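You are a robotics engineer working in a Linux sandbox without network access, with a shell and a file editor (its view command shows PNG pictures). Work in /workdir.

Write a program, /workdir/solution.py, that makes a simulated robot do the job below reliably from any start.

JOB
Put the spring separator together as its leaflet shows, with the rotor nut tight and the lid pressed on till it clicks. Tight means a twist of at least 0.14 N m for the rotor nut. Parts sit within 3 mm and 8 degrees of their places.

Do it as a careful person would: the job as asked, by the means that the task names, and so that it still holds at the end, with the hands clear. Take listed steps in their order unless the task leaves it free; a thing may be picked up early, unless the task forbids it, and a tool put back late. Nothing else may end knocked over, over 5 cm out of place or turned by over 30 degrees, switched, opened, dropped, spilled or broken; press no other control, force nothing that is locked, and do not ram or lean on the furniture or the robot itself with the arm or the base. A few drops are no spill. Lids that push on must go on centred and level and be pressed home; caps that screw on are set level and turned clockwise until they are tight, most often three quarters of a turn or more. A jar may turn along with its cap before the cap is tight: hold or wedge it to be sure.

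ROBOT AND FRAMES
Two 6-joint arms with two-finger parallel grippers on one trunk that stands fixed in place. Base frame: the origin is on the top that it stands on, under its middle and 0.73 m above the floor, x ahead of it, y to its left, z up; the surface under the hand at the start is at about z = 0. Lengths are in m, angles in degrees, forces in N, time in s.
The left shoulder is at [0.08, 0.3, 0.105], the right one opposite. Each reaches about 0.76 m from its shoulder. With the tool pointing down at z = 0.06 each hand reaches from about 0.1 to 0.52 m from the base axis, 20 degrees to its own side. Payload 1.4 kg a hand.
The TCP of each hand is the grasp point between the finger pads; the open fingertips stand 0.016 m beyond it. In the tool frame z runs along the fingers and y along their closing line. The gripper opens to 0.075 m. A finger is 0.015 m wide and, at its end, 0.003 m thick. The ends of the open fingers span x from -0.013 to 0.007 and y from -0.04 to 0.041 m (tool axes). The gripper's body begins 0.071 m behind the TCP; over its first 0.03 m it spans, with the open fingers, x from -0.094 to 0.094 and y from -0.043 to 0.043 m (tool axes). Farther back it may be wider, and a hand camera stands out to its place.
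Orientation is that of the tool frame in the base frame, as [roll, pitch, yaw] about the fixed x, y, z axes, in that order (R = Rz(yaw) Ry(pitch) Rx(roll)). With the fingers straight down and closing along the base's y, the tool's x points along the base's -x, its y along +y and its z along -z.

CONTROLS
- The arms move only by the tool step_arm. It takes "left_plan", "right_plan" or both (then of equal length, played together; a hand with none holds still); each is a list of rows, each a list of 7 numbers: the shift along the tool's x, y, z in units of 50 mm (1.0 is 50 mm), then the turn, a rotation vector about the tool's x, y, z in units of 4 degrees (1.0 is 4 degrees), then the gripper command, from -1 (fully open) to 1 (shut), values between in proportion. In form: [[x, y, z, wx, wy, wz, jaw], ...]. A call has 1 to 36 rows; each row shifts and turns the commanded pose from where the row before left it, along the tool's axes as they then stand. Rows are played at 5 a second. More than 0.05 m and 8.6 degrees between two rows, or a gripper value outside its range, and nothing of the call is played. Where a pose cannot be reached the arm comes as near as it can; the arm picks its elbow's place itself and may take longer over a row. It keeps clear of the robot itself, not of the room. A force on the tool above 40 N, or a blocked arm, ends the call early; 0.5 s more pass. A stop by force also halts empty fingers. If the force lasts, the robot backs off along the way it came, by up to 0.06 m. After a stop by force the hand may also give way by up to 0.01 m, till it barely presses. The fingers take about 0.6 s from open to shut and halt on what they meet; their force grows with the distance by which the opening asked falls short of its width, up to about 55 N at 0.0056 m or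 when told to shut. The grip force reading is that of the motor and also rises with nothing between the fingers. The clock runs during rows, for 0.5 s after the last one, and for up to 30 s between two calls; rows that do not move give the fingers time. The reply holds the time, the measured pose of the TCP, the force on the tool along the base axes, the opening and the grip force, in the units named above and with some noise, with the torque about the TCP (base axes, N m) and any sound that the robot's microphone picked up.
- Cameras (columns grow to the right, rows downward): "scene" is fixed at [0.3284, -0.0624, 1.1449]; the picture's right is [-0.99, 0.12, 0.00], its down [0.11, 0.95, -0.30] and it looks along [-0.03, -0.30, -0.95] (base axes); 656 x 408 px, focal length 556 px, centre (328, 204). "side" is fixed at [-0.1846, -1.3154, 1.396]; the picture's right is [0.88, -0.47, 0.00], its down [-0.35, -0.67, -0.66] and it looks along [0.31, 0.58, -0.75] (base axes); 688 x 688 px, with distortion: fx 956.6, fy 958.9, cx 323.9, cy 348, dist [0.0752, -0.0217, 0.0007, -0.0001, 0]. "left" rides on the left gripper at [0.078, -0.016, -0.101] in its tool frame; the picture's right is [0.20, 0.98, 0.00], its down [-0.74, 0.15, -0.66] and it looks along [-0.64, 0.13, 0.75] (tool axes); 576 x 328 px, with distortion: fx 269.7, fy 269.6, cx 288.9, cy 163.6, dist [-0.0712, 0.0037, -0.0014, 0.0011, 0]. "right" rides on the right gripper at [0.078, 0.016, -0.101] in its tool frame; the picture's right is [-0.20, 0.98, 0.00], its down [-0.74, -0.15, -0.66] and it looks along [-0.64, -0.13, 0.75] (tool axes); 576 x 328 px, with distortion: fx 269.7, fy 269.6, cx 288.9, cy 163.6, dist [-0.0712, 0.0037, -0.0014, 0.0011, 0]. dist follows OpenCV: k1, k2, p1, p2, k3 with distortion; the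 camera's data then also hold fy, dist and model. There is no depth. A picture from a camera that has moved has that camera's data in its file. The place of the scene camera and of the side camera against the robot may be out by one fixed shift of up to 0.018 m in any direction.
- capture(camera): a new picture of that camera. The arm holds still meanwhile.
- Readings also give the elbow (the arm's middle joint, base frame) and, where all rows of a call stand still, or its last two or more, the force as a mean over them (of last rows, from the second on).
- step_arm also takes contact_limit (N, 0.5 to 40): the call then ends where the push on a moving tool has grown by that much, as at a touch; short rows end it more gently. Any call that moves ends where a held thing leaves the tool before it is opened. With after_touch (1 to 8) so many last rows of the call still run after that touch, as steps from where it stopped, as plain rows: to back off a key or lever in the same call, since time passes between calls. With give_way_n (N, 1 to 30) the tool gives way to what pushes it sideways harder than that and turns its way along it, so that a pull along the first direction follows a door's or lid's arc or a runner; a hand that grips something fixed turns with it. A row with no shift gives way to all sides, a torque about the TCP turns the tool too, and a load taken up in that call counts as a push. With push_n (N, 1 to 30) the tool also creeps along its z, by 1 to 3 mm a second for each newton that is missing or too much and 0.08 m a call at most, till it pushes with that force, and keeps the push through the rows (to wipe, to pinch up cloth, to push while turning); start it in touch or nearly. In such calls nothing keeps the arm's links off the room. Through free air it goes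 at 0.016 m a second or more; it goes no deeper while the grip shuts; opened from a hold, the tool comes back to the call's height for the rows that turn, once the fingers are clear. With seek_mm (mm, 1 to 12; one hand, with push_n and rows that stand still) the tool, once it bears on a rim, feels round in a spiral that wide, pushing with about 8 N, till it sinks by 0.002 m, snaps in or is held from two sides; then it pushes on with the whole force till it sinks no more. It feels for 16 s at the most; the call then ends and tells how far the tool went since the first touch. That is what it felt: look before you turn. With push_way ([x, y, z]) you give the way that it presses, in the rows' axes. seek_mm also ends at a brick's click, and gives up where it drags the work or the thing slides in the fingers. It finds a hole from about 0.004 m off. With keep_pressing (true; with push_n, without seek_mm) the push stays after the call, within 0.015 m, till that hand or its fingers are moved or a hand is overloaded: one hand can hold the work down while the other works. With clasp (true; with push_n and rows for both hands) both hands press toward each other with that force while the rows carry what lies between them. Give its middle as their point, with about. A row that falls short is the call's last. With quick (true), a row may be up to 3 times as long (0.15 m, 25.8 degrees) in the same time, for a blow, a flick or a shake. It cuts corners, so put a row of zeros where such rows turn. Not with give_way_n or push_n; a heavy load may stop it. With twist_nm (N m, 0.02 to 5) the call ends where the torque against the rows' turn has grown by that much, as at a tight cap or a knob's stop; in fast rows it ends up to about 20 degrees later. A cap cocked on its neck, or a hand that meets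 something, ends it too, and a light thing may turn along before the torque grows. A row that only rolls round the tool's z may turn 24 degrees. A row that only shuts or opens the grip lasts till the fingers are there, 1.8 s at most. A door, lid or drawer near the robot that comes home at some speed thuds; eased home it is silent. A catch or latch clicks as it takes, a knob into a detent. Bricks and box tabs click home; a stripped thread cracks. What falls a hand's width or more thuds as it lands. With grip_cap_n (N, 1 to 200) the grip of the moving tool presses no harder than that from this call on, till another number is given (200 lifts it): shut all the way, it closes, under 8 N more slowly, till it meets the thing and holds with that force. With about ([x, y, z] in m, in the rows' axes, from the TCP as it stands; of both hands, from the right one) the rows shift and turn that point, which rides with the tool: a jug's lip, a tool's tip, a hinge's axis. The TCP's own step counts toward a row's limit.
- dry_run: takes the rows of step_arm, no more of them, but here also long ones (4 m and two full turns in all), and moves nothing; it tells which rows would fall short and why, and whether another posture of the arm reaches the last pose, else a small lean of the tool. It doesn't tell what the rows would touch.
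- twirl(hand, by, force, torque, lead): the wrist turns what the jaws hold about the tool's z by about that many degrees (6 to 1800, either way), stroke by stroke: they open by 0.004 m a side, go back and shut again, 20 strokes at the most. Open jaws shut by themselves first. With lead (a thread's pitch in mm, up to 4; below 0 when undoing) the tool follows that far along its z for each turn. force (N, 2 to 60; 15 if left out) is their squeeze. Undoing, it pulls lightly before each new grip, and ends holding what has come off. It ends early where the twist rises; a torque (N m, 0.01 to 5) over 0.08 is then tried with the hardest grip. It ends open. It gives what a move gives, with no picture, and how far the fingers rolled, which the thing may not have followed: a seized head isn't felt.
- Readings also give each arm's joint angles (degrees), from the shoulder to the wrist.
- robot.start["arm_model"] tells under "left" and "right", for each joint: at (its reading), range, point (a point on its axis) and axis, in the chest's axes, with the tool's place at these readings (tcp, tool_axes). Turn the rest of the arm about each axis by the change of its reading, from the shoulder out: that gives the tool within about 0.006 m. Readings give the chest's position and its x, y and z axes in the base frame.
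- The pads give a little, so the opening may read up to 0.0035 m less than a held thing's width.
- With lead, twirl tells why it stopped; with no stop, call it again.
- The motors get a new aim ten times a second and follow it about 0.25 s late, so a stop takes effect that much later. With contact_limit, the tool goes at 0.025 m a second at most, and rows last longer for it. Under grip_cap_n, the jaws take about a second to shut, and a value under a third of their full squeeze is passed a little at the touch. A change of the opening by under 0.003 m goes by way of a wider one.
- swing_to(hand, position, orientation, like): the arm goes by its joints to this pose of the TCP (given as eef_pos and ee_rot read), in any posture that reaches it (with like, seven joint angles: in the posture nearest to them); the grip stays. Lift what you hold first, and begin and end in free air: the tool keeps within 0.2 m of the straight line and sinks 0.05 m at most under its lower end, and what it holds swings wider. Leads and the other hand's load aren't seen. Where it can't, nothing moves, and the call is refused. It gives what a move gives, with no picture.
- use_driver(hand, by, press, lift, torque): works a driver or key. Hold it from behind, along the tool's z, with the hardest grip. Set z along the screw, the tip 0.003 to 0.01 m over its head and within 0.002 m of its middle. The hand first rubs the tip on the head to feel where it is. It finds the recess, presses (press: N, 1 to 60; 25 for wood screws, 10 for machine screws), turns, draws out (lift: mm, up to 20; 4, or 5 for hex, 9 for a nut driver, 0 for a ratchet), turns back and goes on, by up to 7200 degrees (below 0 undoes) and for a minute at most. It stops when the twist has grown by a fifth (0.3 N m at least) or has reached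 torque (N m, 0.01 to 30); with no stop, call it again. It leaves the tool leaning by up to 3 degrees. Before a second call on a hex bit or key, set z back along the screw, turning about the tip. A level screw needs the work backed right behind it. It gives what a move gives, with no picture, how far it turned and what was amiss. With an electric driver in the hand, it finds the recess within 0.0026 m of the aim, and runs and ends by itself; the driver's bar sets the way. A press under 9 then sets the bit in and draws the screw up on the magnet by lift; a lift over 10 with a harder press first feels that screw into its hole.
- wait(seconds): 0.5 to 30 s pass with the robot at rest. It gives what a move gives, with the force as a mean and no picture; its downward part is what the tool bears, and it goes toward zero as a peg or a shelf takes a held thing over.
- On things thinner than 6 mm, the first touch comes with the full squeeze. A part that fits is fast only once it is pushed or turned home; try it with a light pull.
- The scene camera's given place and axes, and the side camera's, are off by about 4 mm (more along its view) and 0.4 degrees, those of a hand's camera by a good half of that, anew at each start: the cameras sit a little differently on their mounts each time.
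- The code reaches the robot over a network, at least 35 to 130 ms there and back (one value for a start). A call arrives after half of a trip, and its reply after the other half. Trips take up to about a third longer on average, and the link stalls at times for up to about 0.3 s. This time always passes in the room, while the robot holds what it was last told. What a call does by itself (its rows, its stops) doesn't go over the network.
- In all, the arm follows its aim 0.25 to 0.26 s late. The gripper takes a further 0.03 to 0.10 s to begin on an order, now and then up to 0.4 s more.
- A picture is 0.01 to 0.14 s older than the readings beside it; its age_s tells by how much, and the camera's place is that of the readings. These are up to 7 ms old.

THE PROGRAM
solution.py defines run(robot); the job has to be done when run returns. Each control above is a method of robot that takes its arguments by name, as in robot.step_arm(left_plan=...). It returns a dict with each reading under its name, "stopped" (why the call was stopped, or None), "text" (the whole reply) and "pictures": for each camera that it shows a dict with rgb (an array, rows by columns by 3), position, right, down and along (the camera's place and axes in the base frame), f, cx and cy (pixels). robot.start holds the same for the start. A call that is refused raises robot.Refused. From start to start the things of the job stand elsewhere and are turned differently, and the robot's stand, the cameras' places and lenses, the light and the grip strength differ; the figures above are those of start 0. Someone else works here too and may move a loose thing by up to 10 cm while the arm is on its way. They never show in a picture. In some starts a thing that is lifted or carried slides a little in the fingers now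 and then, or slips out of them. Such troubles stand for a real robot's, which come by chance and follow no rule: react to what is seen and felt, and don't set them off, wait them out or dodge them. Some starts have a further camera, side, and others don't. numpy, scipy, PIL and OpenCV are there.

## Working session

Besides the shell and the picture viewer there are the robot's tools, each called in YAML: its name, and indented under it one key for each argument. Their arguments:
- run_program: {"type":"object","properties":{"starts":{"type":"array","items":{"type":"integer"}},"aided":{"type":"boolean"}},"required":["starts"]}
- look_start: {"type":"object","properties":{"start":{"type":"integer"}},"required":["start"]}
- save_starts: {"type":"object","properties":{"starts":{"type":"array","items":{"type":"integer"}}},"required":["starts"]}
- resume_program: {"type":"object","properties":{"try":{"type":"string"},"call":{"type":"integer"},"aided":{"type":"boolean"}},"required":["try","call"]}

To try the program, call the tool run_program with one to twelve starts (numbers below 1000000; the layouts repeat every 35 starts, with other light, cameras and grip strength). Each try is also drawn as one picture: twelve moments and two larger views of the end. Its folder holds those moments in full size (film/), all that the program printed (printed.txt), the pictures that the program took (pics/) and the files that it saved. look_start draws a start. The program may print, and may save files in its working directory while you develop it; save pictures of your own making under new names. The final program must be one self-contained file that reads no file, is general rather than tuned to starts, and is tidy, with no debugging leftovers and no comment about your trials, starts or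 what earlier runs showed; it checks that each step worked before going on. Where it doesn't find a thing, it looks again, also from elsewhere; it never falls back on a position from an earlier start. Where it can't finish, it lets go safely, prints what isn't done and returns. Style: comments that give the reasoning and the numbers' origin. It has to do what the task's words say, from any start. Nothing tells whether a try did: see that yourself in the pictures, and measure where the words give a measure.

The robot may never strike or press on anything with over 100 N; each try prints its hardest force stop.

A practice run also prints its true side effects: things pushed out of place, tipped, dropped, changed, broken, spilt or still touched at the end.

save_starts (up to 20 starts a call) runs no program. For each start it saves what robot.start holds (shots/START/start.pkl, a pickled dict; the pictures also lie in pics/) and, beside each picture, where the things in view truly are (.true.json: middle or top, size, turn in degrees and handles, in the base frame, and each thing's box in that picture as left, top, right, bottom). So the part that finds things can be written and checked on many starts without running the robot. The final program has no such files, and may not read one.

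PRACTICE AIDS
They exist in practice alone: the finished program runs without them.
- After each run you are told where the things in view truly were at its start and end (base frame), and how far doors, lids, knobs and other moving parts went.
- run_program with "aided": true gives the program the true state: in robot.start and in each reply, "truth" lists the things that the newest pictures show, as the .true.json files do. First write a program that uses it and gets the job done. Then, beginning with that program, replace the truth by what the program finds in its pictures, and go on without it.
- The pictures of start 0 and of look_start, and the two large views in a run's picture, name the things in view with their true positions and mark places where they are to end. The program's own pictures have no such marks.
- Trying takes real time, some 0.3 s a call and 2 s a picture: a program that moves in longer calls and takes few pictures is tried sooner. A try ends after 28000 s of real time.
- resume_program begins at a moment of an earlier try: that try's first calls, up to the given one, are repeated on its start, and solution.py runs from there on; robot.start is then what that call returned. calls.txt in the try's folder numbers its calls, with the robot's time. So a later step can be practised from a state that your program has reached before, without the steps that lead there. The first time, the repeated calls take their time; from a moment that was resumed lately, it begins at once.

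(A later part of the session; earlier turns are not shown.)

View /workdir/dev/sc0.png

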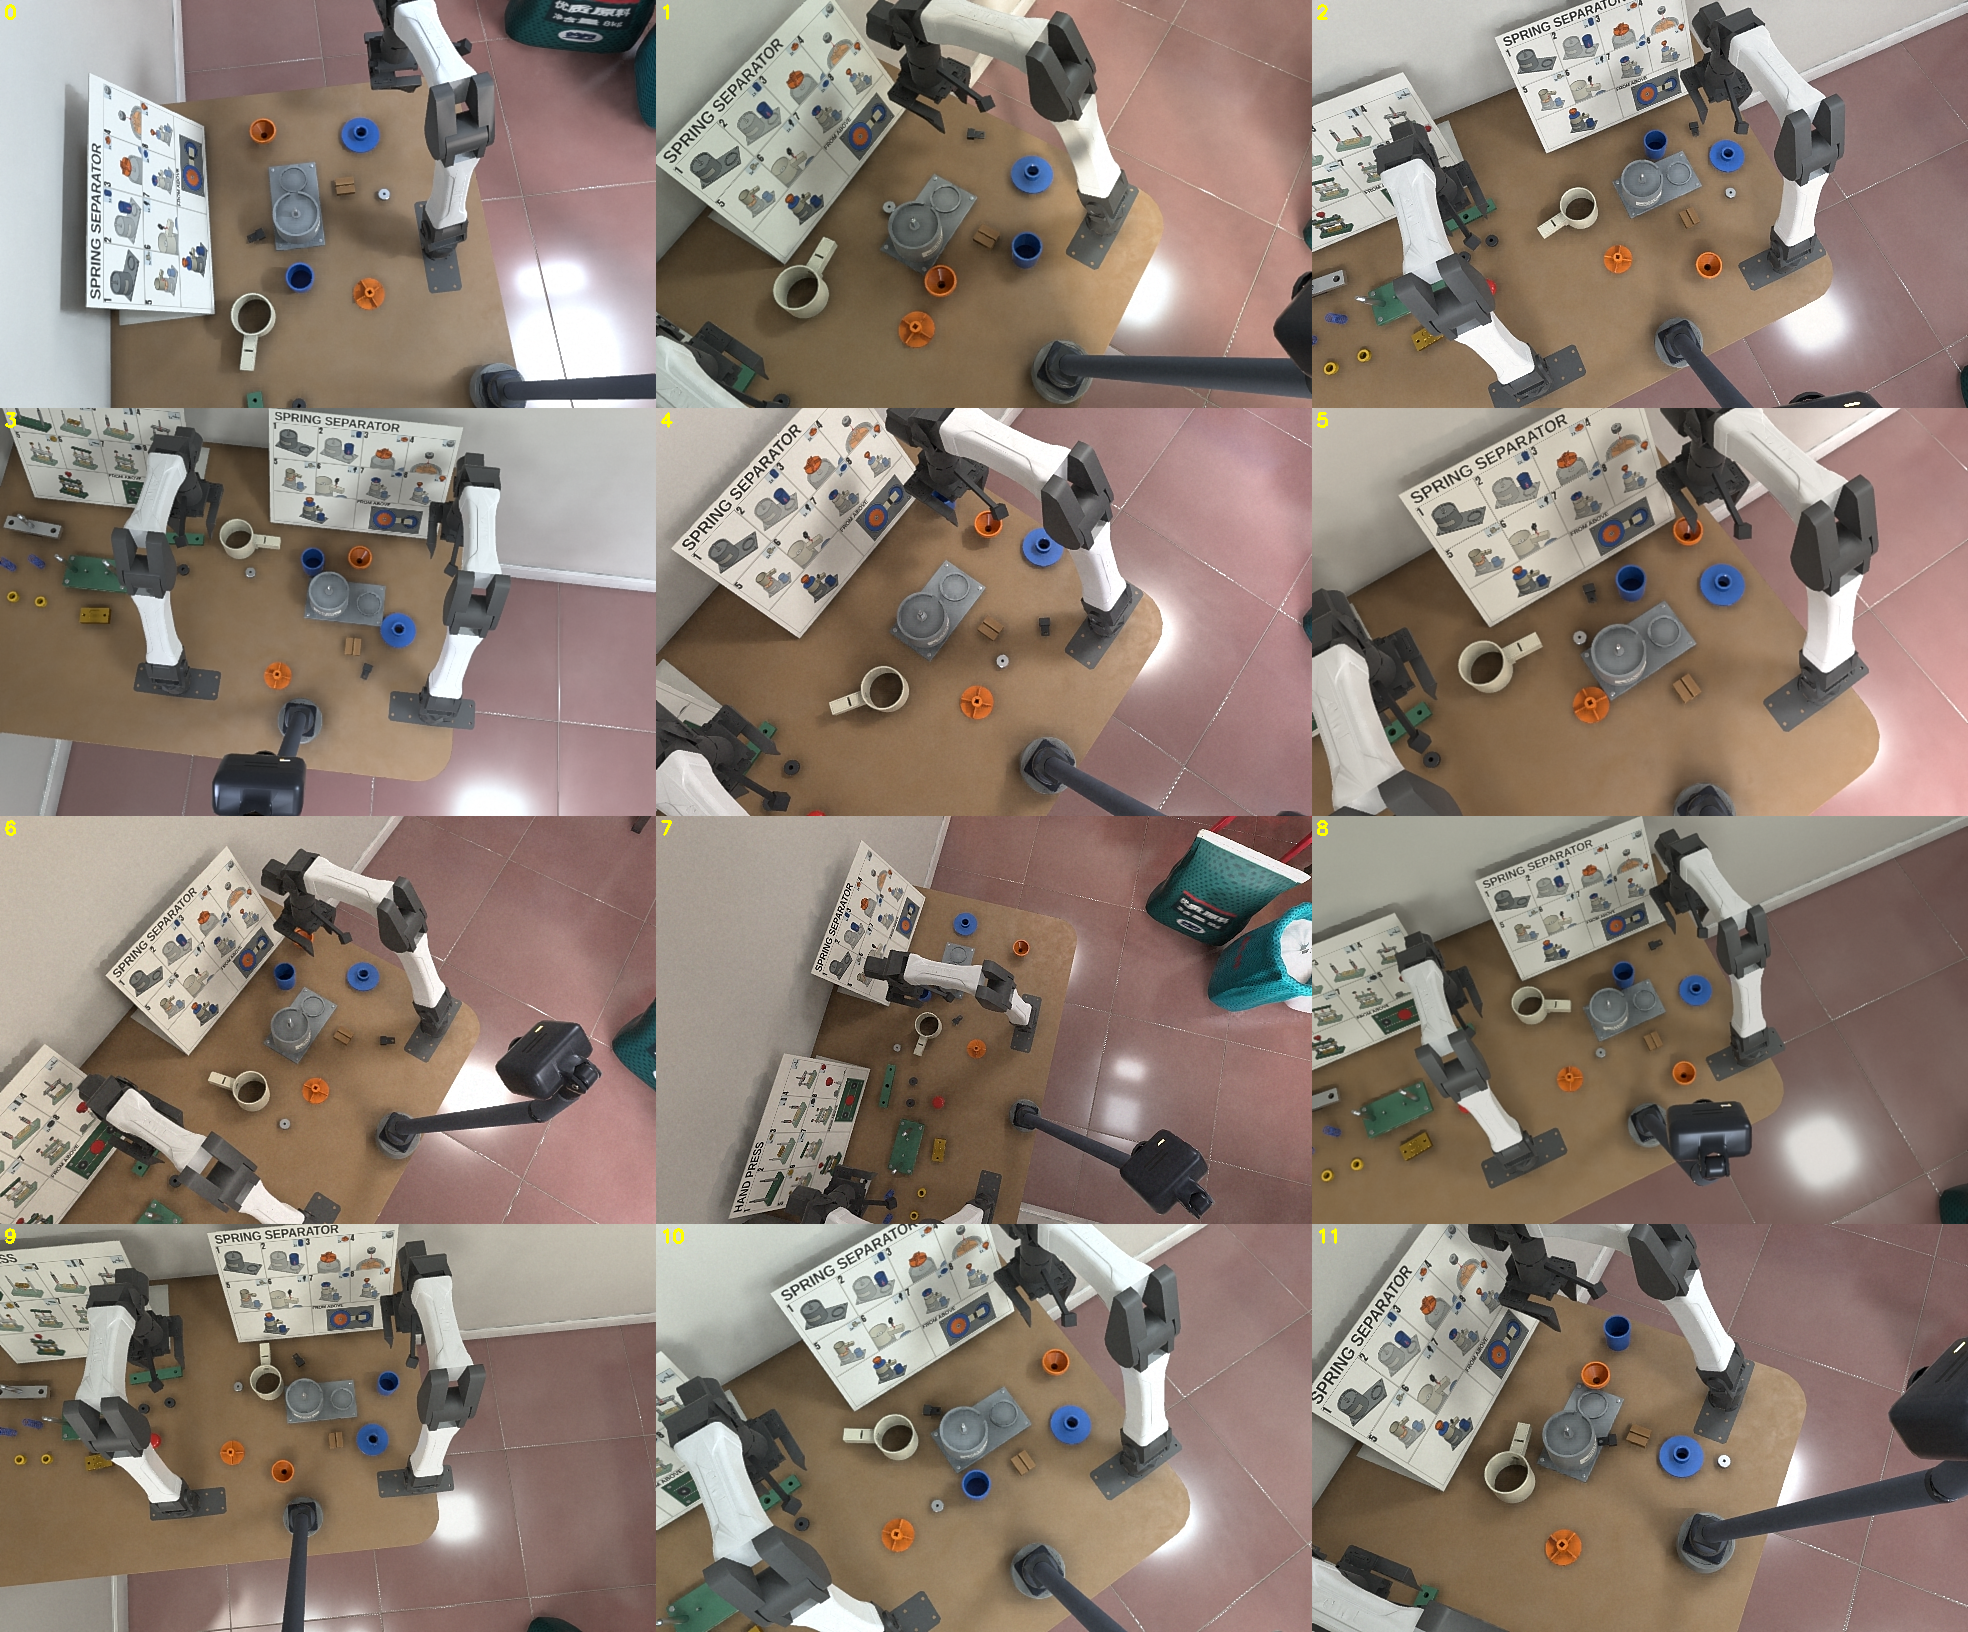

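View /workdir/dev/sc1.png

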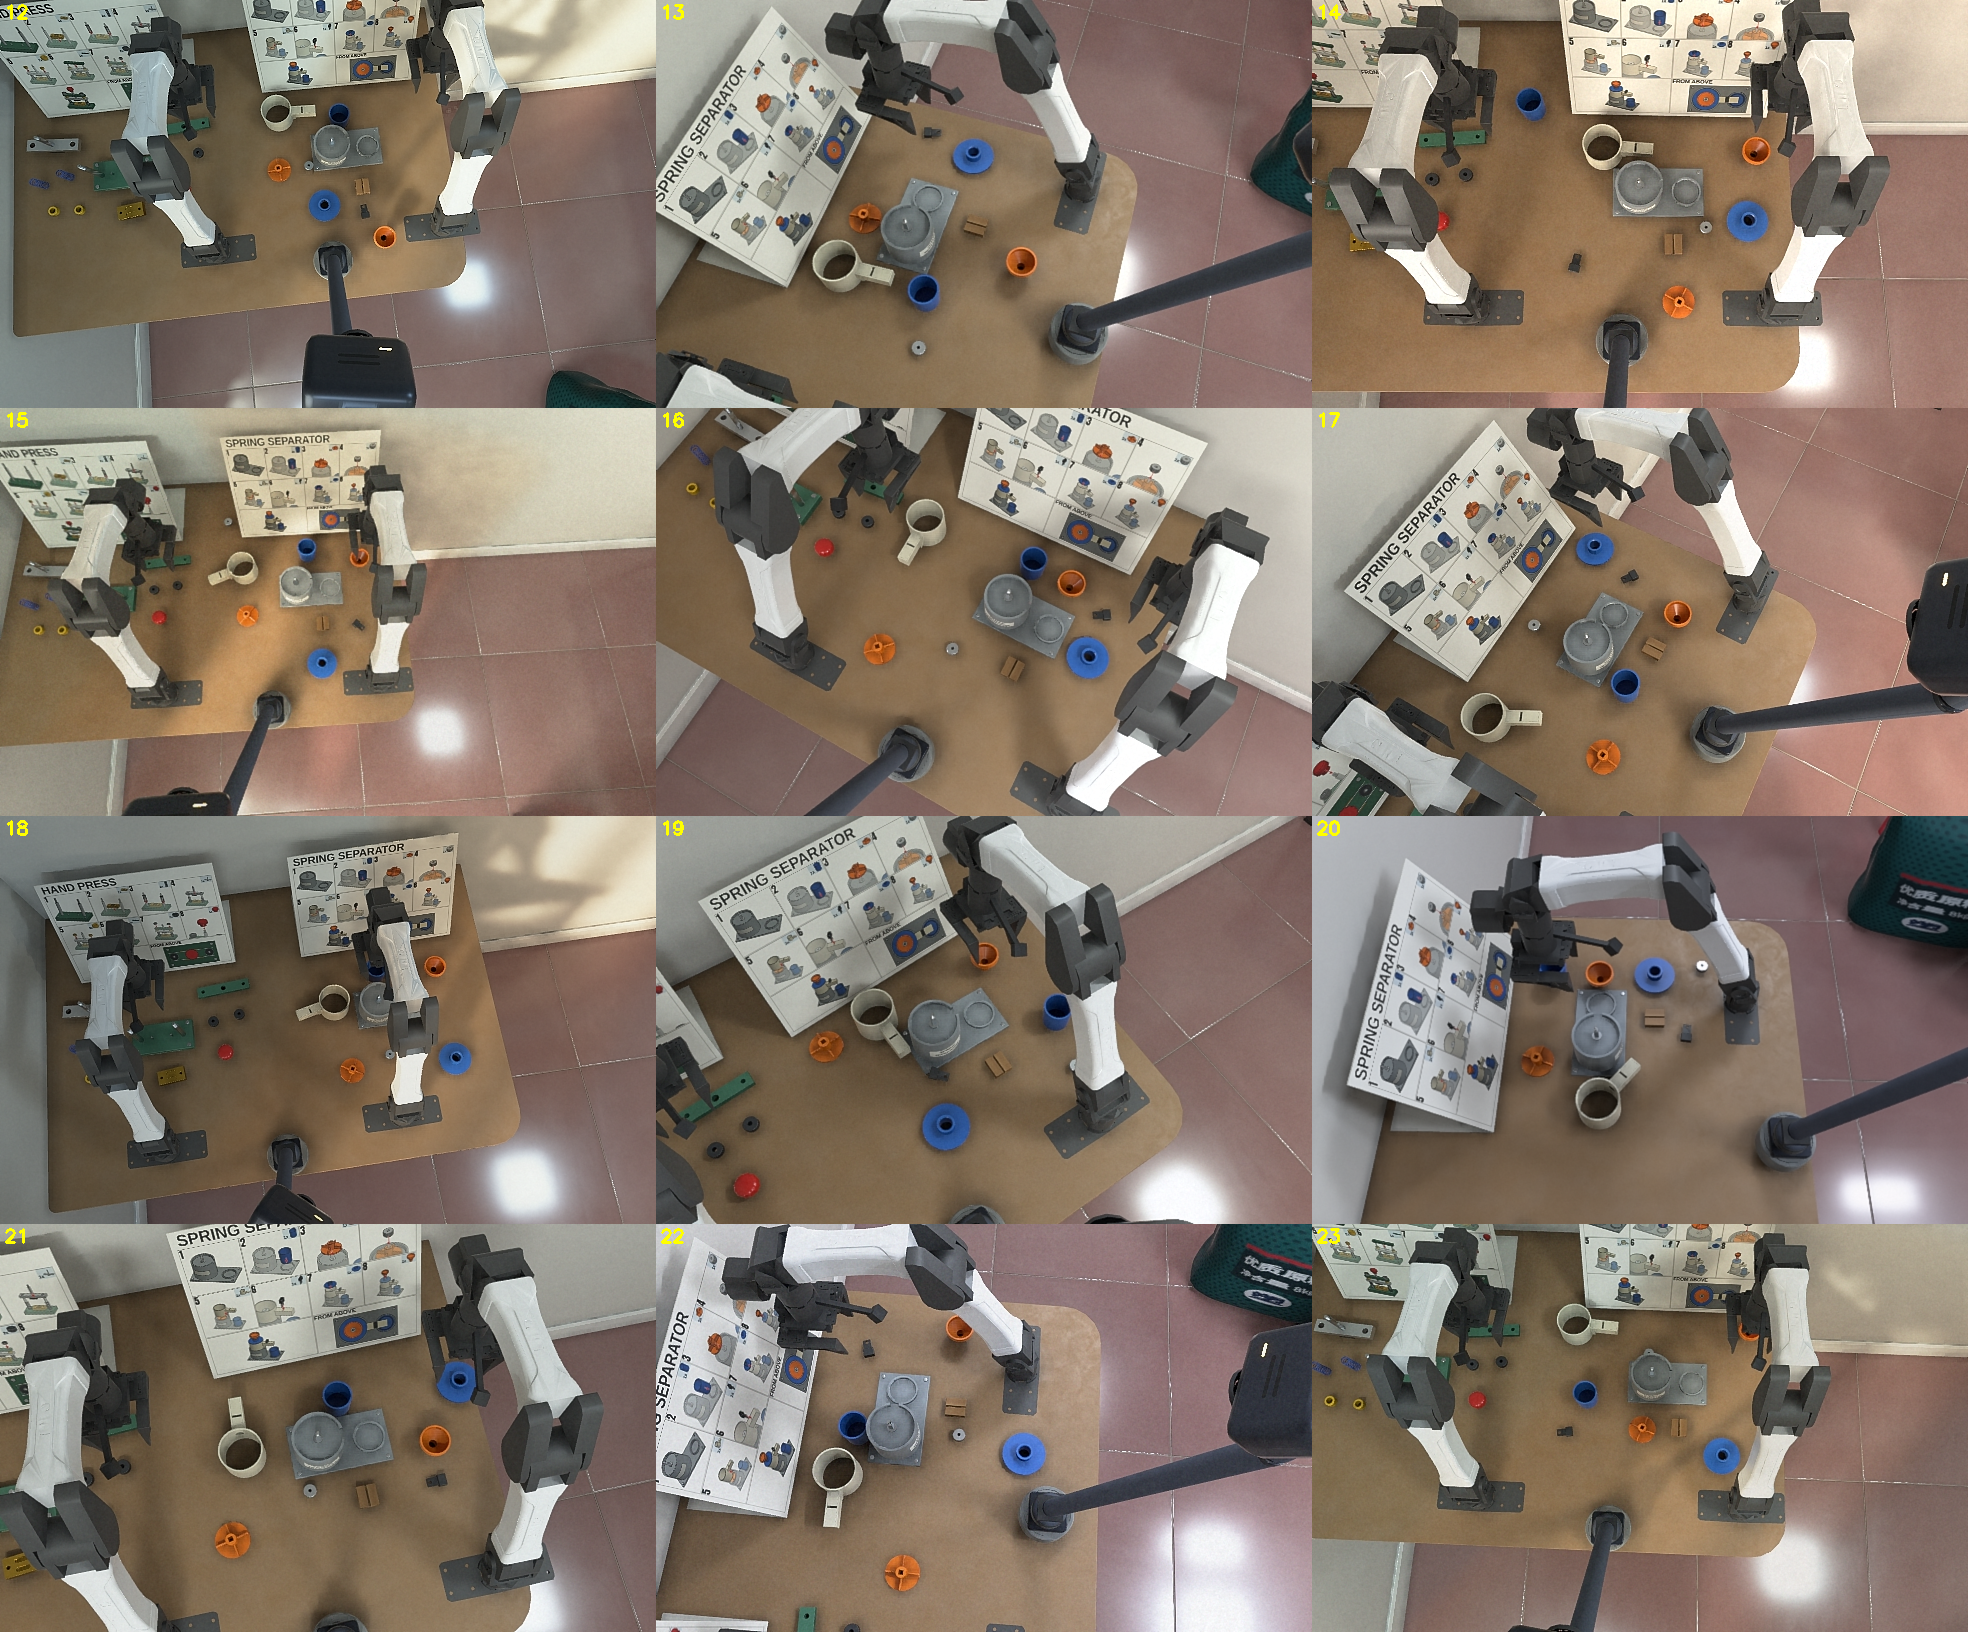

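View /workdir/dev/sc2.png

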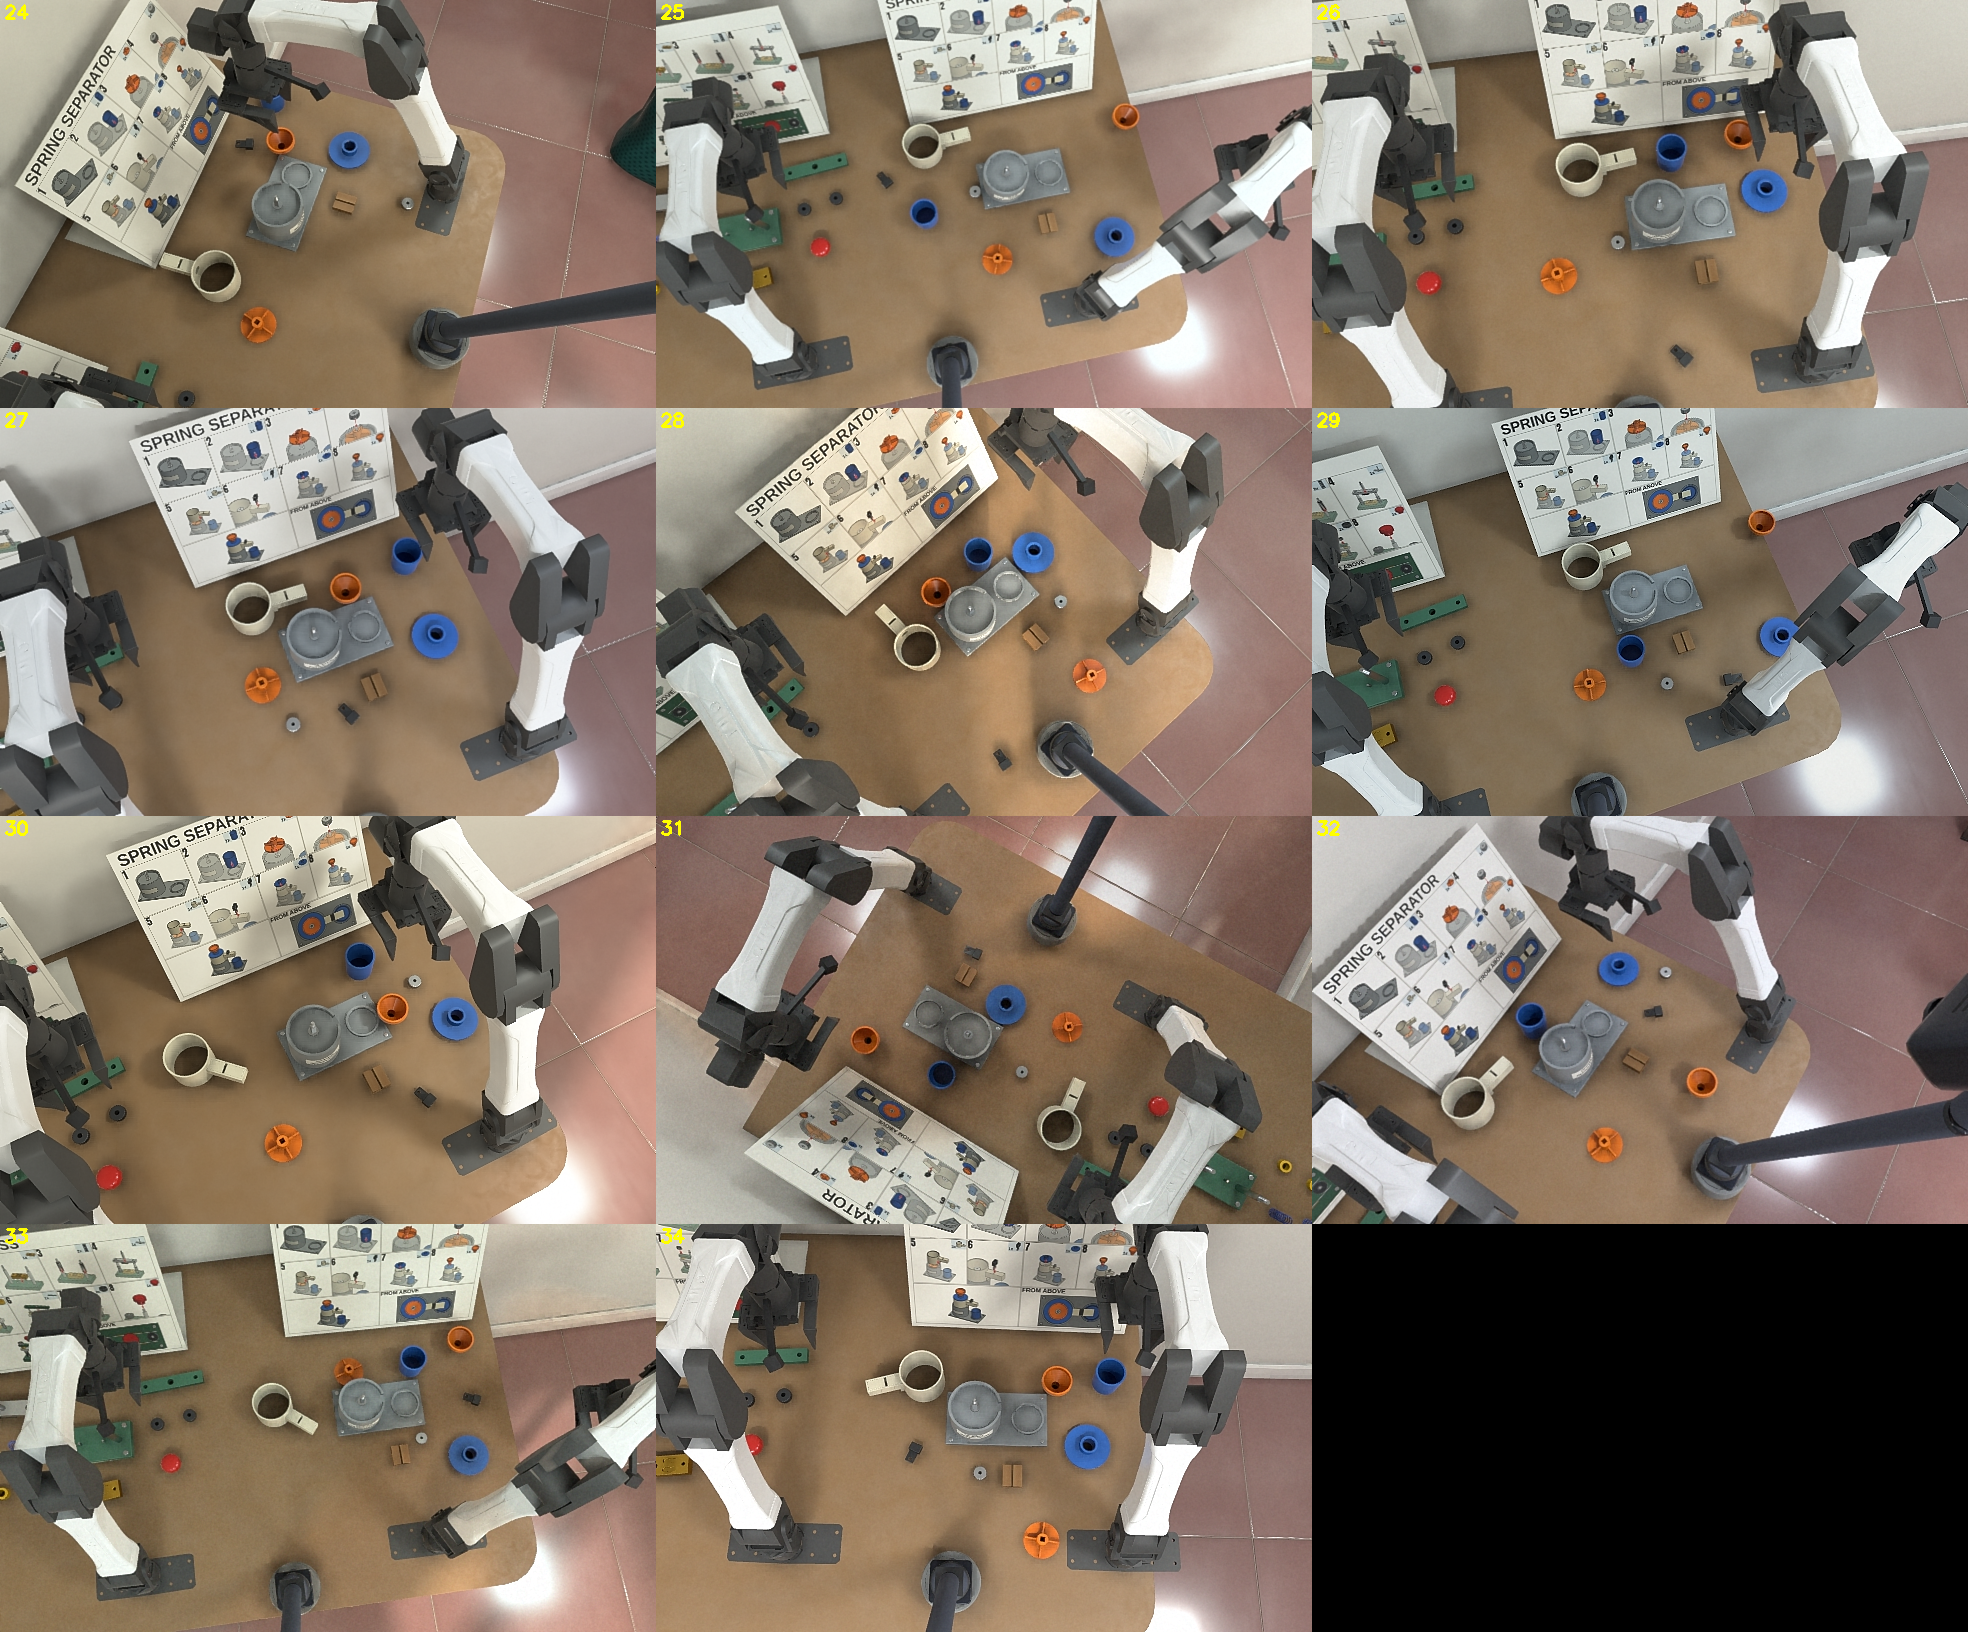

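```bash
cd /workdir; python3 - <<'EOF'
import json
names=['catch cup','orange rotor','rotor nut','separator drum','chute gate','drum lid','feed hopper','gate rest']
alln=set()
for k in range(35):
    T={t['name']:t for t in json.load(open(f'shots/{k}/pics/000_scene.true.json'))['things']}
    alln|=set(T)
    s=f'{k:2d} '
    for n in names:
        t=T.get(n)
        s+= ('%s %.3f,%.3f %4d|'%(n.split()[-1][:3],t['centre'][0],t['centre'][1],t['yaw']) if t else n[:5]+' none|')
    print(s, T.get('chute gate',{}).get('tilt'))
print(alln)
for k in range(35):
    for t in json.load(open(f'shots/{k}/pics/000_scene.true.json'))['things']:
        if 'separator' in t['name'] and 'drum' not in t['name']: print(k,t)
EOF
```

```text
 0 cup 0.354,-0.258  173|rot 0.219,-0.215   24|nut 0.157,-0.422  117|dru 0.460,-0.164   78|gat 0.439,-0.363 -162|lid 0.188,-0.567 -117|hop 0.401,-0.587 -177|res 0.238,-0.452    0| 90
 1 cup 0.156,-0.158   48|rot 0.256,0.063  178|nut 0.432,-0.107   65|dru 0.467,0.084  -83|gat 0.373,-0.339   25|lid 0.227,-0.314  -36|hop 0.259,-0.026    7|res 0.238,-0.152    0| 90
 2 cup 0.431,-0.157 -112|rot 0.221,0.039 -125|nut 0.250,-0.267   15|dru 0.355,0.103  101|gat 0.437,-0.270  -15|lid 0.338,-0.307  -65|hop 0.115,-0.133  135|res 0.238,-0.152    0| 90
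 3 cup 0.381,0.017   81|rot 0.099,0.067  -96|nut 0.344,0.167   58|dru 0.419,0.175  -91|gat 0.132,-0.139  -16|lid 0.239,-0.206 -153|hop 0.402,-0.096  -55|res 0.188,-0.102    0| 90
 4 cup 0.480,-0.317 -151|rot 0.174,-0.018  113|nut 0.180,-0.111 -153|dru 0.344,0.093   57|gat 0.151,-0.218  -51|lid 0.251,-0.357  -93|hop 0.365,-0.320 -103|res 0.238,-0.152    0| 90
 5 cup 0.404,-0.128  -89|rot 0.260,0.055  174|nut 0.375,0.006  -46|dru 0.412,0.142  -96|gat 0.439,-0.057  -18|lid 0.312,-0.275   17|hop 0.430,-0.276  162|res 0.188,-0.102    0| 90
 6 cup 0.449,-0.204  -20|rot 0.221,0.006    8|nut 0.237,0.114 -104|dru 0.374,0.102   13|gat 0.138,-0.200   32|lid 0.283,-0.323  -86|hop 0.471,-0.322   93|res 0.238,-0.152    0| 90
 7 cup 0.427,-0.311   81|rot 0.205,-0.173    9|nut 0.466,-0.112  -68|dru 0.381,-0.176   85|gat 0.291,-0.255   55|lid 0.351,-0.597   68|hop 0.138,-0.543  -27|res 0.238,-0.452    0| 90
 8 cup 0.375,-0.107   25|rot 0.189,0.127   70|nut 0.216,0.031  -33|dru 0.386,0.116 -117|gat 0.431,-0.227   89|lid 0.265,-0.262  -90|hop 0.074,-0.130  159|res 0.188,-0.102    0| 90
 9 cup 0.321,-0.253  -46|rot 0.182,0.175  -94|nut 0.358,0.146  141|dru 0.387,0.064   -1|gat 0.420,-0.022 -150|lid 0.180,-0.199  129|hop 0.118,0.041  135|res 0.188,-0.102    0| 90
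10 cup 0.198,0.006  -39|rot 0.209,0.187 -139|nut 0.212,0.091  -71|dru 0.391,0.111   54|gat 0.390,-0.009   53|lid 0.198,-0.232 -113|hop 0.322,-0.279  -68|res 0.188,-0.102    0| 90
11 cup 0.311,-0.340  161|rot 0.234,0.098 -109|nut 0.018,-0.163  -44|dru 0.379,-0.009  -79|gat 0.241,-0.120    0|lid 0.096,-0.143   -6|hop 0.310,-0.228   43|res 0.188,-0.152    0| 93
12 cup 0.382,-0.061  -72|rot 0.261,0.117 -173|nut 0.261,0.035   46|dru 0.409,0.072  -93|gat 0.120,-0.099 -176|lid 0.148,0.006 -120|hop 0.043,-0.139  -88|res 0.188,-0.102    0| 90
13 cup 0.281,0.015   50|rot 0.453,-0.103    8|nut 0.261,0.106  -23|dru 0.419,0.012 -176|gat 0.395,-0.334   18|lid 0.292,-0.302 -112|hop 0.130,-0.092   79|res 0.238,-0.152    0| 90
14 cup 0.481,0.197   18|rot 0.072,-0.112   61|nut 0.222,-0.169  127|dru 0.384,0.012  -94|gat 0.149,0.097  167|lid 0.236,-0.256  -92|hop 0.377,-0.273   41|res 0.188,-0.102    0| 90
15 cup 0.465,-0.116 -157|rot 0.276,0.071 -131|nut 0.589,0.131   46|dru 0.406,0.109  110|gat 0.225,-0.258   48|lid 0.119,-0.143  157|hop 0.427,-0.275   54|res 0.238,-0.152    0| 90
16 cup 0.453,-0.039   -7|rot 0.149,0.157 -134|nut 0.218,0.024   90|dru 0.400,0.206 -178|gat 0.427,-0.214  -60|lid 0.329,-0.225  -50|hop 0.446,-0.130   42|res 0.238,-0.102    0| 90
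17 cup 0.196,0.002  -35|rot 0.172,0.136  -98|nut 0.434,-0.029  -13|dru 0.371,0.167 -153|gat 0.314,-0.226 -124|lid 0.416,-0.252    4|hop 0.175,-0.181   34|res 0.188,-0.102    0| 90
18 cup 0.445,-0.296  -70|rot 0.189,-0.192 -117|nut 0.216,-0.296   91|dru 0.363,-0.140  103|gat 0.359,-0.380  -12|lid 0.180,-0.462  117|hop 0.429,-0.453  149|res 0.238,-0.352    0| 93
19 cup 0.259,-0.352  -73|rot 0.451,0.054    5|nut 0.156,-0.322  -47|dru 0.414,-0.057 -175|gat 0.281,-0.098    0|lid 0.189,-0.057  -40|hop 0.439,-0.302   36|res 0.238,-0.202    0| 77
20 cup 0.449,-0.346 -114|rot 0.468,-0.155 -108|nut 0.138,-0.375  114|dru 0.320,-0.087 -130|gat 0.173,-0.221   84|lid 0.239,-0.352  -72|hop 0.352,-0.334 -146|res 0.238,-0.252    0| 90
21 cup 0.426,-0.084 -152|rot 0.210,0.154 -167|nut 0.268,0.000  102|dru 0.390,0.107   -2|gat 0.239,-0.234  -90|lid 0.420,-0.324 -166|hop 0.308,-0.243  150|res 0.238,-0.102    0| 90
22 cup 0.376,-0.136  -85|rot 0.256,0.125  -91|nut 0.176,-0.145   87|dru 0.394,-0.015   92|gat 0.381,-0.317  108|lid 0.046,-0.117 -179|hop 0.193,-0.361 -144|res 0.188,-0.202    0| 90
23 cup 0.302,0.069    1|rot 0.231,-0.065   68|nut 0.418,-0.074 -178|dru 0.474,0.074  -94|gat 0.217,0.117  -81|lid 0.174,-0.253  -11|hop 0.478,-0.314  -15|res 0.238,-0.152    0| 90
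24 cup 0.457,-0.381  -87|rot 0.314,0.075   74|nut 0.120,-0.239 -122|dru 0.445,0.023    2|gat 0.476,-0.265 -163|lid 0.265,-0.319   87|hop 0.398,-0.278 -163|res 0.238,-0.202    0| 90
25 cup 0.304,0.000  120|rot 0.185,-0.131 -112|nut 0.337,-0.114   22|dru 0.455,-0.054  -86|gat 0.405,0.075 -149|lid 0.180,-0.384   41|hop 0.429,-0.468  109|res 0.238,-0.252    0| 90
26 cup 0.462,-0.124   66|rot 0.268,0.107   13|nut 0.311,-0.004   58|dru 0.455,0.015  -83|gat 0.103,-0.085 -140|lid 0.373,-0.285   22|hop 0.478,-0.255  -77|res 0.238,-0.152    0| 90
27 cup 0.441,-0.251   99|rot 0.314,0.081    1|nut 0.228,0.054 -123|dru 0.446,0.022  -93|gat 0.212,-0.042 -156|lid 0.284,-0.242   -1|hop 0.419,-0.120 -120|res 0.238,-0.102    0| 90
28 cup 0.381,-0.122 -174|rot 0.064,-0.131  -16|nut 0.207,-0.186 -133|dru 0.348,0.086    4|gat 0.058,0.099  174|lid 0.318,-0.214 -177|hop 0.375,-0.011  179|res 0.188,-0.102    0| 90
29 cup 0.248,-0.143   46|rot 0.216,-0.046  -98|nut 0.168,-0.191  -45|dru 0.454,-0.137  -86|gat 0.136,-0.320   81|lid 0.185,-0.443   71|hop 0.425,-0.494  -38|res 0.238,-0.252    0| 90
30 cup 0.450,-0.226   65|rot 0.209,0.044    6|nut 0.375,-0.306  -98|dru 0.387,0.109 -133|gat 0.172,-0.213 -158|lid 0.276,-0.337  173|hop 0.334,-0.233 -149|res 0.238,-0.152    0| 90
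31 cup 0.393,-0.040 -117|rot 0.180,0.139 -140|nut 0.309,0.101  157|dru 0.338,0.214 -175|gat 0.137,-0.114   96|lid 0.201,0.002  -48|hop 0.409,-0.210  -77|res 0.188,-0.102    0| 90
32 cup 0.452,-0.059  -79|rot 0.198,0.068  163|nut 0.292,-0.308 -180|dru 0.444,0.110  -97|gat 0.266,-0.213 -138|lid 0.381,-0.264 -141|hop 0.102,-0.116  -18|res 0.238,-0.102    0| 90
33 cup 0.432,-0.306  -55|rot 0.436,-0.170   19|nut 0.267,-0.301  167|dru 0.355,-0.024 -128|gat 0.340,-0.425 -118|lid 0.218,-0.394   16|hop 0.464,-0.415 -133|res 0.238,-0.252    0| 90
34 cup 0.377,-0.280  -21|rot 0.074,-0.155   -9|nut 0.192,-0.043  -20|dru 0.360,0.100  105|gat 0.228,0.082  -24|lid 0.246,-0.240  129|hop 0.362,-0.182 -169|res 0.188,-0.102    0| 90
{'brass die', 'chute gate', 'thumb nut', 'spring separator leaflet', 'feed hopper', 'gate rest', 'hand press leaflet', 'orange rotor', 'rotor nut', 'press ram', 'palm knob', 'press bridge', 'catch cup', 'separator drum', 'return spring', 'drum lid'}
1 {'name': 'spring separator leaflet', 'centre': [0.632, -0.122, 0.133], 'size': [0.42, 0.193, 0.265], 'yaw': -90.0, 'tilt': 0, 'foot_top_z': [0.0, 0.265], 'box': [0, 0, 249, 264]}
2 {'name': 'spring separator leaflet', 'centre': [0.632, -0.122, 0.133], 'size': [0.42, 0.193, 0.265], 'yaw': -90.0, 'tilt': 0, 'foot_top_z': [0.0, 0.265], 'box': [183, 0, 383, 153]}
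3 {'name': 'spring separator leaflet', 'centre': [0.582, -0.072, 0.133], 'size': [0.42, 0.193, 0.265], 'yaw': -90.0, 'tilt': 0, 'foot_top_z': [0.0, 0.265], 'box': [269, 0, 463, 131]}
4 {'name': 'spring separator leaflet', 'centre': [0.632, -0.122, 0.133], 'size': [0.42, 0.193, 0.265], 'yaw': -90.0, 'tilt': 0, 'foot_top_z': [0.0, 0.265], 'box': [15, 0, 260, 230]}
5 {'name': 'spring separator leaflet', 'centre': [0.581, -0.078, 0.133], 'size': [0.42, 0.193, 0.265], 'yaw': -91.0, 'tilt': 0, 'foot_top_z': [0.0, 0.265], 'box': [86, 0, 364, 219]}
6 {'name': 'spring separator leaflet', 'centre': [0.629, -0.115, 0.133], 'size': [0.42, 0.193, 0.265], 'yaw': -91.0, 'tilt': 0, 'foot_top_z': [0.0, 0.265], 'box': [105, 30, 285, 239]}
7 {'name': 'spring separator leaflet', 'centre': [0.623, -0.456, 0.133], 'size': [0.42, 0.193, 0.265], 'yaw': -92.0, 'tilt': 0, 'foot_top_z': [0.0, 0.265], 'box': [155, 24, 269, 191]}
8 {'name': 'spring separator leaflet', 'centre': [0.582, -0.072, 0.133], 'size': [0.42, 0.193, 0.265], 'yaw': -90.0, 'tilt': 0, 'foot_top_z': [0.0, 0.265], 'box': [163, 0, 353, 165]}
9 {'name': 'spring separator leaflet', 'centre': [0.582, -0.072, 0.133], 'size': [0.42, 0.193, 0.265], 'yaw': -90.0, 'tilt': 0, 'foot_top_z': [0.0, 0.265], 'box': [207, 0, 399, 118]}
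10 {'name': 'spring separator leaflet', 'centre': [0.58, -0.08, 0.133], 'size': [0.42, 0.193, 0.265], 'yaw': -89.0, 'tilt': 0, 'foot_top_z': [0.0, 0.265], 'box': [114, 0, 358, 187]}
11 {'name': 'spring separator leaflet', 'centre': [0.582, -0.122, 0.133], 'size': [0.42, 0.193, 0.265], 'yaw': -90.0, 'tilt': 0, 'foot_top_z': [0.0, 0.265], 'box': [0, 0, 227, 267]}
12 {'name': 'spring separator leaflet', 'centre': [0.579, -0.069, 0.133], 'size': [0.42, 0.193, 0.265], 'yaw': -91.0, 'tilt': 0, 'foot_top_z': [0.0, 0.265], 'box': [242, 0, 421, 93]}
13 {'name': 'spring separator leaflet', 'centre': [0.633, -0.135, 0.133], 'size': [0.42, 0.193, 0.265], 'yaw': -90.0, 'tilt': 0, 'foot_top_z': [0.0, 0.265], 'box': [0, 6, 216, 288]}
14 {'name': 'spring separator leaflet', 'centre': [0.564, -0.098, 0.133], 'size': [0.42, 0.193, 0.265], 'yaw': -91.0, 'tilt': 0, 'foot_top_z': [0.0, 0.265], 'box': [247, 0, 482, 118]}
15 {'name': 'spring separator leaflet', 'centre': [0.632, -0.122, 0.133], 'size': [0.42, 0.193, 0.265], 'yaw': -90.0, 'tilt': 0, 'foot_top_z': [0.0, 0.265], 'box': [219, 21, 381, 129]}
16 {'name': 'spring separator leaflet', 'centre': [0.632, -0.021, 0.133], 'size': [0.42, 0.193, 0.265], 'yaw': -89.0, 'tilt': 0, 'foot_top_z': [0.0, 0.265], 'box': [302, 0, 552, 167]}
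17 {'name': 'spring separator leaflet', 'centre': [0.582, -0.072, 0.133], 'size': [0.42, 0.193, 0.265], 'yaw': -90.0, 'tilt': 0, 'foot_top_z': [0.0, 0.265], 'box': [32, 12, 263, 274]}
18 {'name': 'spring separator leaflet', 'centre': [0.623, -0.312, 0.133], 'size': [0.42, 0.193, 0.265], 'yaw': -89.0, 'tilt': 0, 'foot_top_z': [0.0, 0.265], 'box': [287, 16, 459, 141]}
19 {'name': 'spring separator leaflet', 'centre': [0.617, -0.101, 0.133], 'size': [0.42, 0.193, 0.265], 'yaw': -86.0, 'tilt': 0, 'foot_top_z': [0.0, 0.265], 'box': [42, 0, 302, 221]}
20 {'name': 'spring separator leaflet', 'centre': [0.632, -0.222, 0.133], 'size': [0.42, 0.193, 0.265], 'yaw': -90.0, 'tilt': 0, 'foot_top_z': [0.0, 0.265], 'box': [35, 42, 201, 317]}
21 {'name': 'spring separator leaflet', 'centre': [0.626, -0.066, 0.133], 'size': [0.42, 0.193, 0.265], 'yaw': -89.0, 'tilt': 0, 'foot_top_z': [0.0, 0.265], 'box': [166, 0, 421, 155]}
22 {'name': 'spring separator leaflet', 'centre': [0.58, -0.169, 0.133], 'size': [0.42, 0.193, 0.265], 'yaw': -91.0, 'tilt': 0, 'foot_top_z': [0.0, 0.265], 'box': [0, 13, 166, 294]}
23 {'name': 'spring separator leaflet', 'centre': [0.632, -0.122, 0.133], 'size': [0.42, 0.193, 0.265], 'yaw': -90.0, 'tilt': 0, 'foot_top_z': [0.0, 0.265], 'box': [267, 0, 464, 89]}
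24 {'name': 'spring separator leaflet', 'centre': [0.632, -0.172, 0.133], 'size': [0.42, 0.193, 0.265], 'yaw': -90.0, 'tilt': 0, 'foot_top_z': [0.0, 0.265], 'box': [15, 0, 229, 269]}
26 {'name': 'spring separator leaflet', 'centre': [0.632, -0.122, 0.133], 'size': [0.42, 0.193, 0.265], 'yaw': -90.0, 'tilt': 0, 'foot_top_z': [0.0, 0.265], 'box': [216, 0, 467, 139]}
27 {'name': 'spring separator leaflet', 'centre': [0.632, -0.072, 0.133], 'size': [0.42, 0.193, 0.265], 'yaw': -90.0, 'tilt': 0, 'foot_top_z': [0.0, 0.265], 'box': [129, 0, 399, 180]}
28 {'name': 'spring separator leaflet', 'centre': [0.571, -0.053, 0.133], 'size': [0.42, 0.193, 0.265], 'yaw': -87.0, 'tilt': 0, 'foot_top_z': [0.0, 0.265], 'box': [78, 0, 342, 208]}
30 {'name': 'spring separator leaflet', 'centre': [0.628, -0.102, 0.133], 'size': [0.42, 0.193, 0.265], 'yaw': -91.0, 'tilt': 0, 'foot_top_z': [0.0, 0.265], 'box': [106, 0, 372, 186]}
31 {'name': 'spring separator leaflet', 'centre': [0.58, -0.019, 0.133], 'size': [0.42, 0.193, 0.265], 'yaw': -91.0, 'tilt': 0, 'foot_top_z': [0.0, 0.265], 'box': [88, 250, 363, 408]}
32 {'name': 'spring separator leaflet', 'centre': [0.621, -0.053, 0.133], 'size': [0.42, 0.193, 0.265], 'yaw': -88.0, 'tilt': 0, 'foot_top_z': [0.0, 0.265], 'box': [0, 7, 249, 280]}
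34 {'name': 'spring separator leaflet', 'centre': [0.579, -0.113, 0.133], 'size': [0.42, 0.193, 0.265], 'yaw': -91.0, 'tilt': 0, 'foot_top_z': [0.0, 0.265], 'box': [248, 0, 482, 110]}
```

```bash
cd /workdir; cat > dev/base0.py <<'EOF'
import numpy as np, pickle
from scipy.spatial.transform import Rotation as Rot
def Rm(rpy): return Rot.from_euler('xyz',rpy,degrees=True).as_matrix()
DOWN=Rm([180,0,180])
class Arm:
    def __init__(s,robot,side):
        s.r=robot; s.side=side; s.last=robot.start; s.jaw=-1
    def pose(s):
        return np.array(s.last[s.side+'_eef_pos']),Rm(s.last[s.side+'_ee_rot'])
    def rows(s,p0,R0,p1,R1,step=0.025,ang=6,jaw=None):
        if jaw is not None: s.jaw=jaw
        rv=Rot.from_matrix(R0.T@R1).as_rotvec()
        n=max(1,int(np.ceil(max(np.linalg.norm(p1-p0)/step,np.degrees(np.linalg.norm(rv))/ang))))
        out=[];R=R0
        for i in range(n):
            out.append(list(R.T@(p1-p0)/n/0.05)+list(np.degrees(rv)/n/4)+[s.jaw])
            R=R@Rot.from_rotvec(rv/n).as_matrix()
        return [[float(v) for v in r] for r in out]
    def play(s,rows,**k):
        for i in range(0,len(rows),36):
            s.last=s.r.step_arm(**{s.side+'_plan':rows[i:i+36]},**k)
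        return s.last
    def go(s,p1,R1,**k):
        p0,R0=s.pose()
        s.play(s.rows(p0,R0,np.array(p1,float),R1),**k)
        p,R=s.pose()
        print('go',np.round(p1,4),'err mm',np.round((p-p1)*1000,1),'deg',np.round(np.degrees(Rot.from_matrix(R@R1.T).as_rotvec()),1),s.last['stopped'],s.last[s.side+'_ft_force'],s.last[s.side+'_joint angles'])
EOF
cat dev/base0.py > solution.py; cat >> solution.py <<'EOF'
def run(robot):
    a=Arm(robot,'right')
    print(robot.start.keys())
    p,R=a.pose()
    a.go([0.36,-0.297,0.22],DOWN)
    print(a.last['text']); print(a.last.keys(), a.last['pictures'].keys())
    R=Rot.from_euler('y',-20,degrees=True).as_matrix()@DOWN
    n=np.array([-0.89,0,0.45]); up=np.array([0.45,0,0.89]); foot=np.array([0.536,0,0.0])
    for h,ys in ((0.20,(-0.27,-0.17,-0.07,0.03)),(0.11,(0.03,-0.07,-0.17,-0.27))):
        for y in ys:
            tgt=foot+up*h+np.array([0,y,0])
            cam=tgt+n*0.185-up*0.02
            a.go(cam-R@np.array([0.078,0.016,-0.101])+np.array([0,0.02,0]) if h>0.15 else cam-R@np.array([0.078,0.016,-0.101])+np.array([0,0.02,0.03]),R)
            c=robot.capture(camera='right')
    print(c['text']); print(c.keys(), c['pictures'].keys())
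EOF
```

```text
(no output)
```

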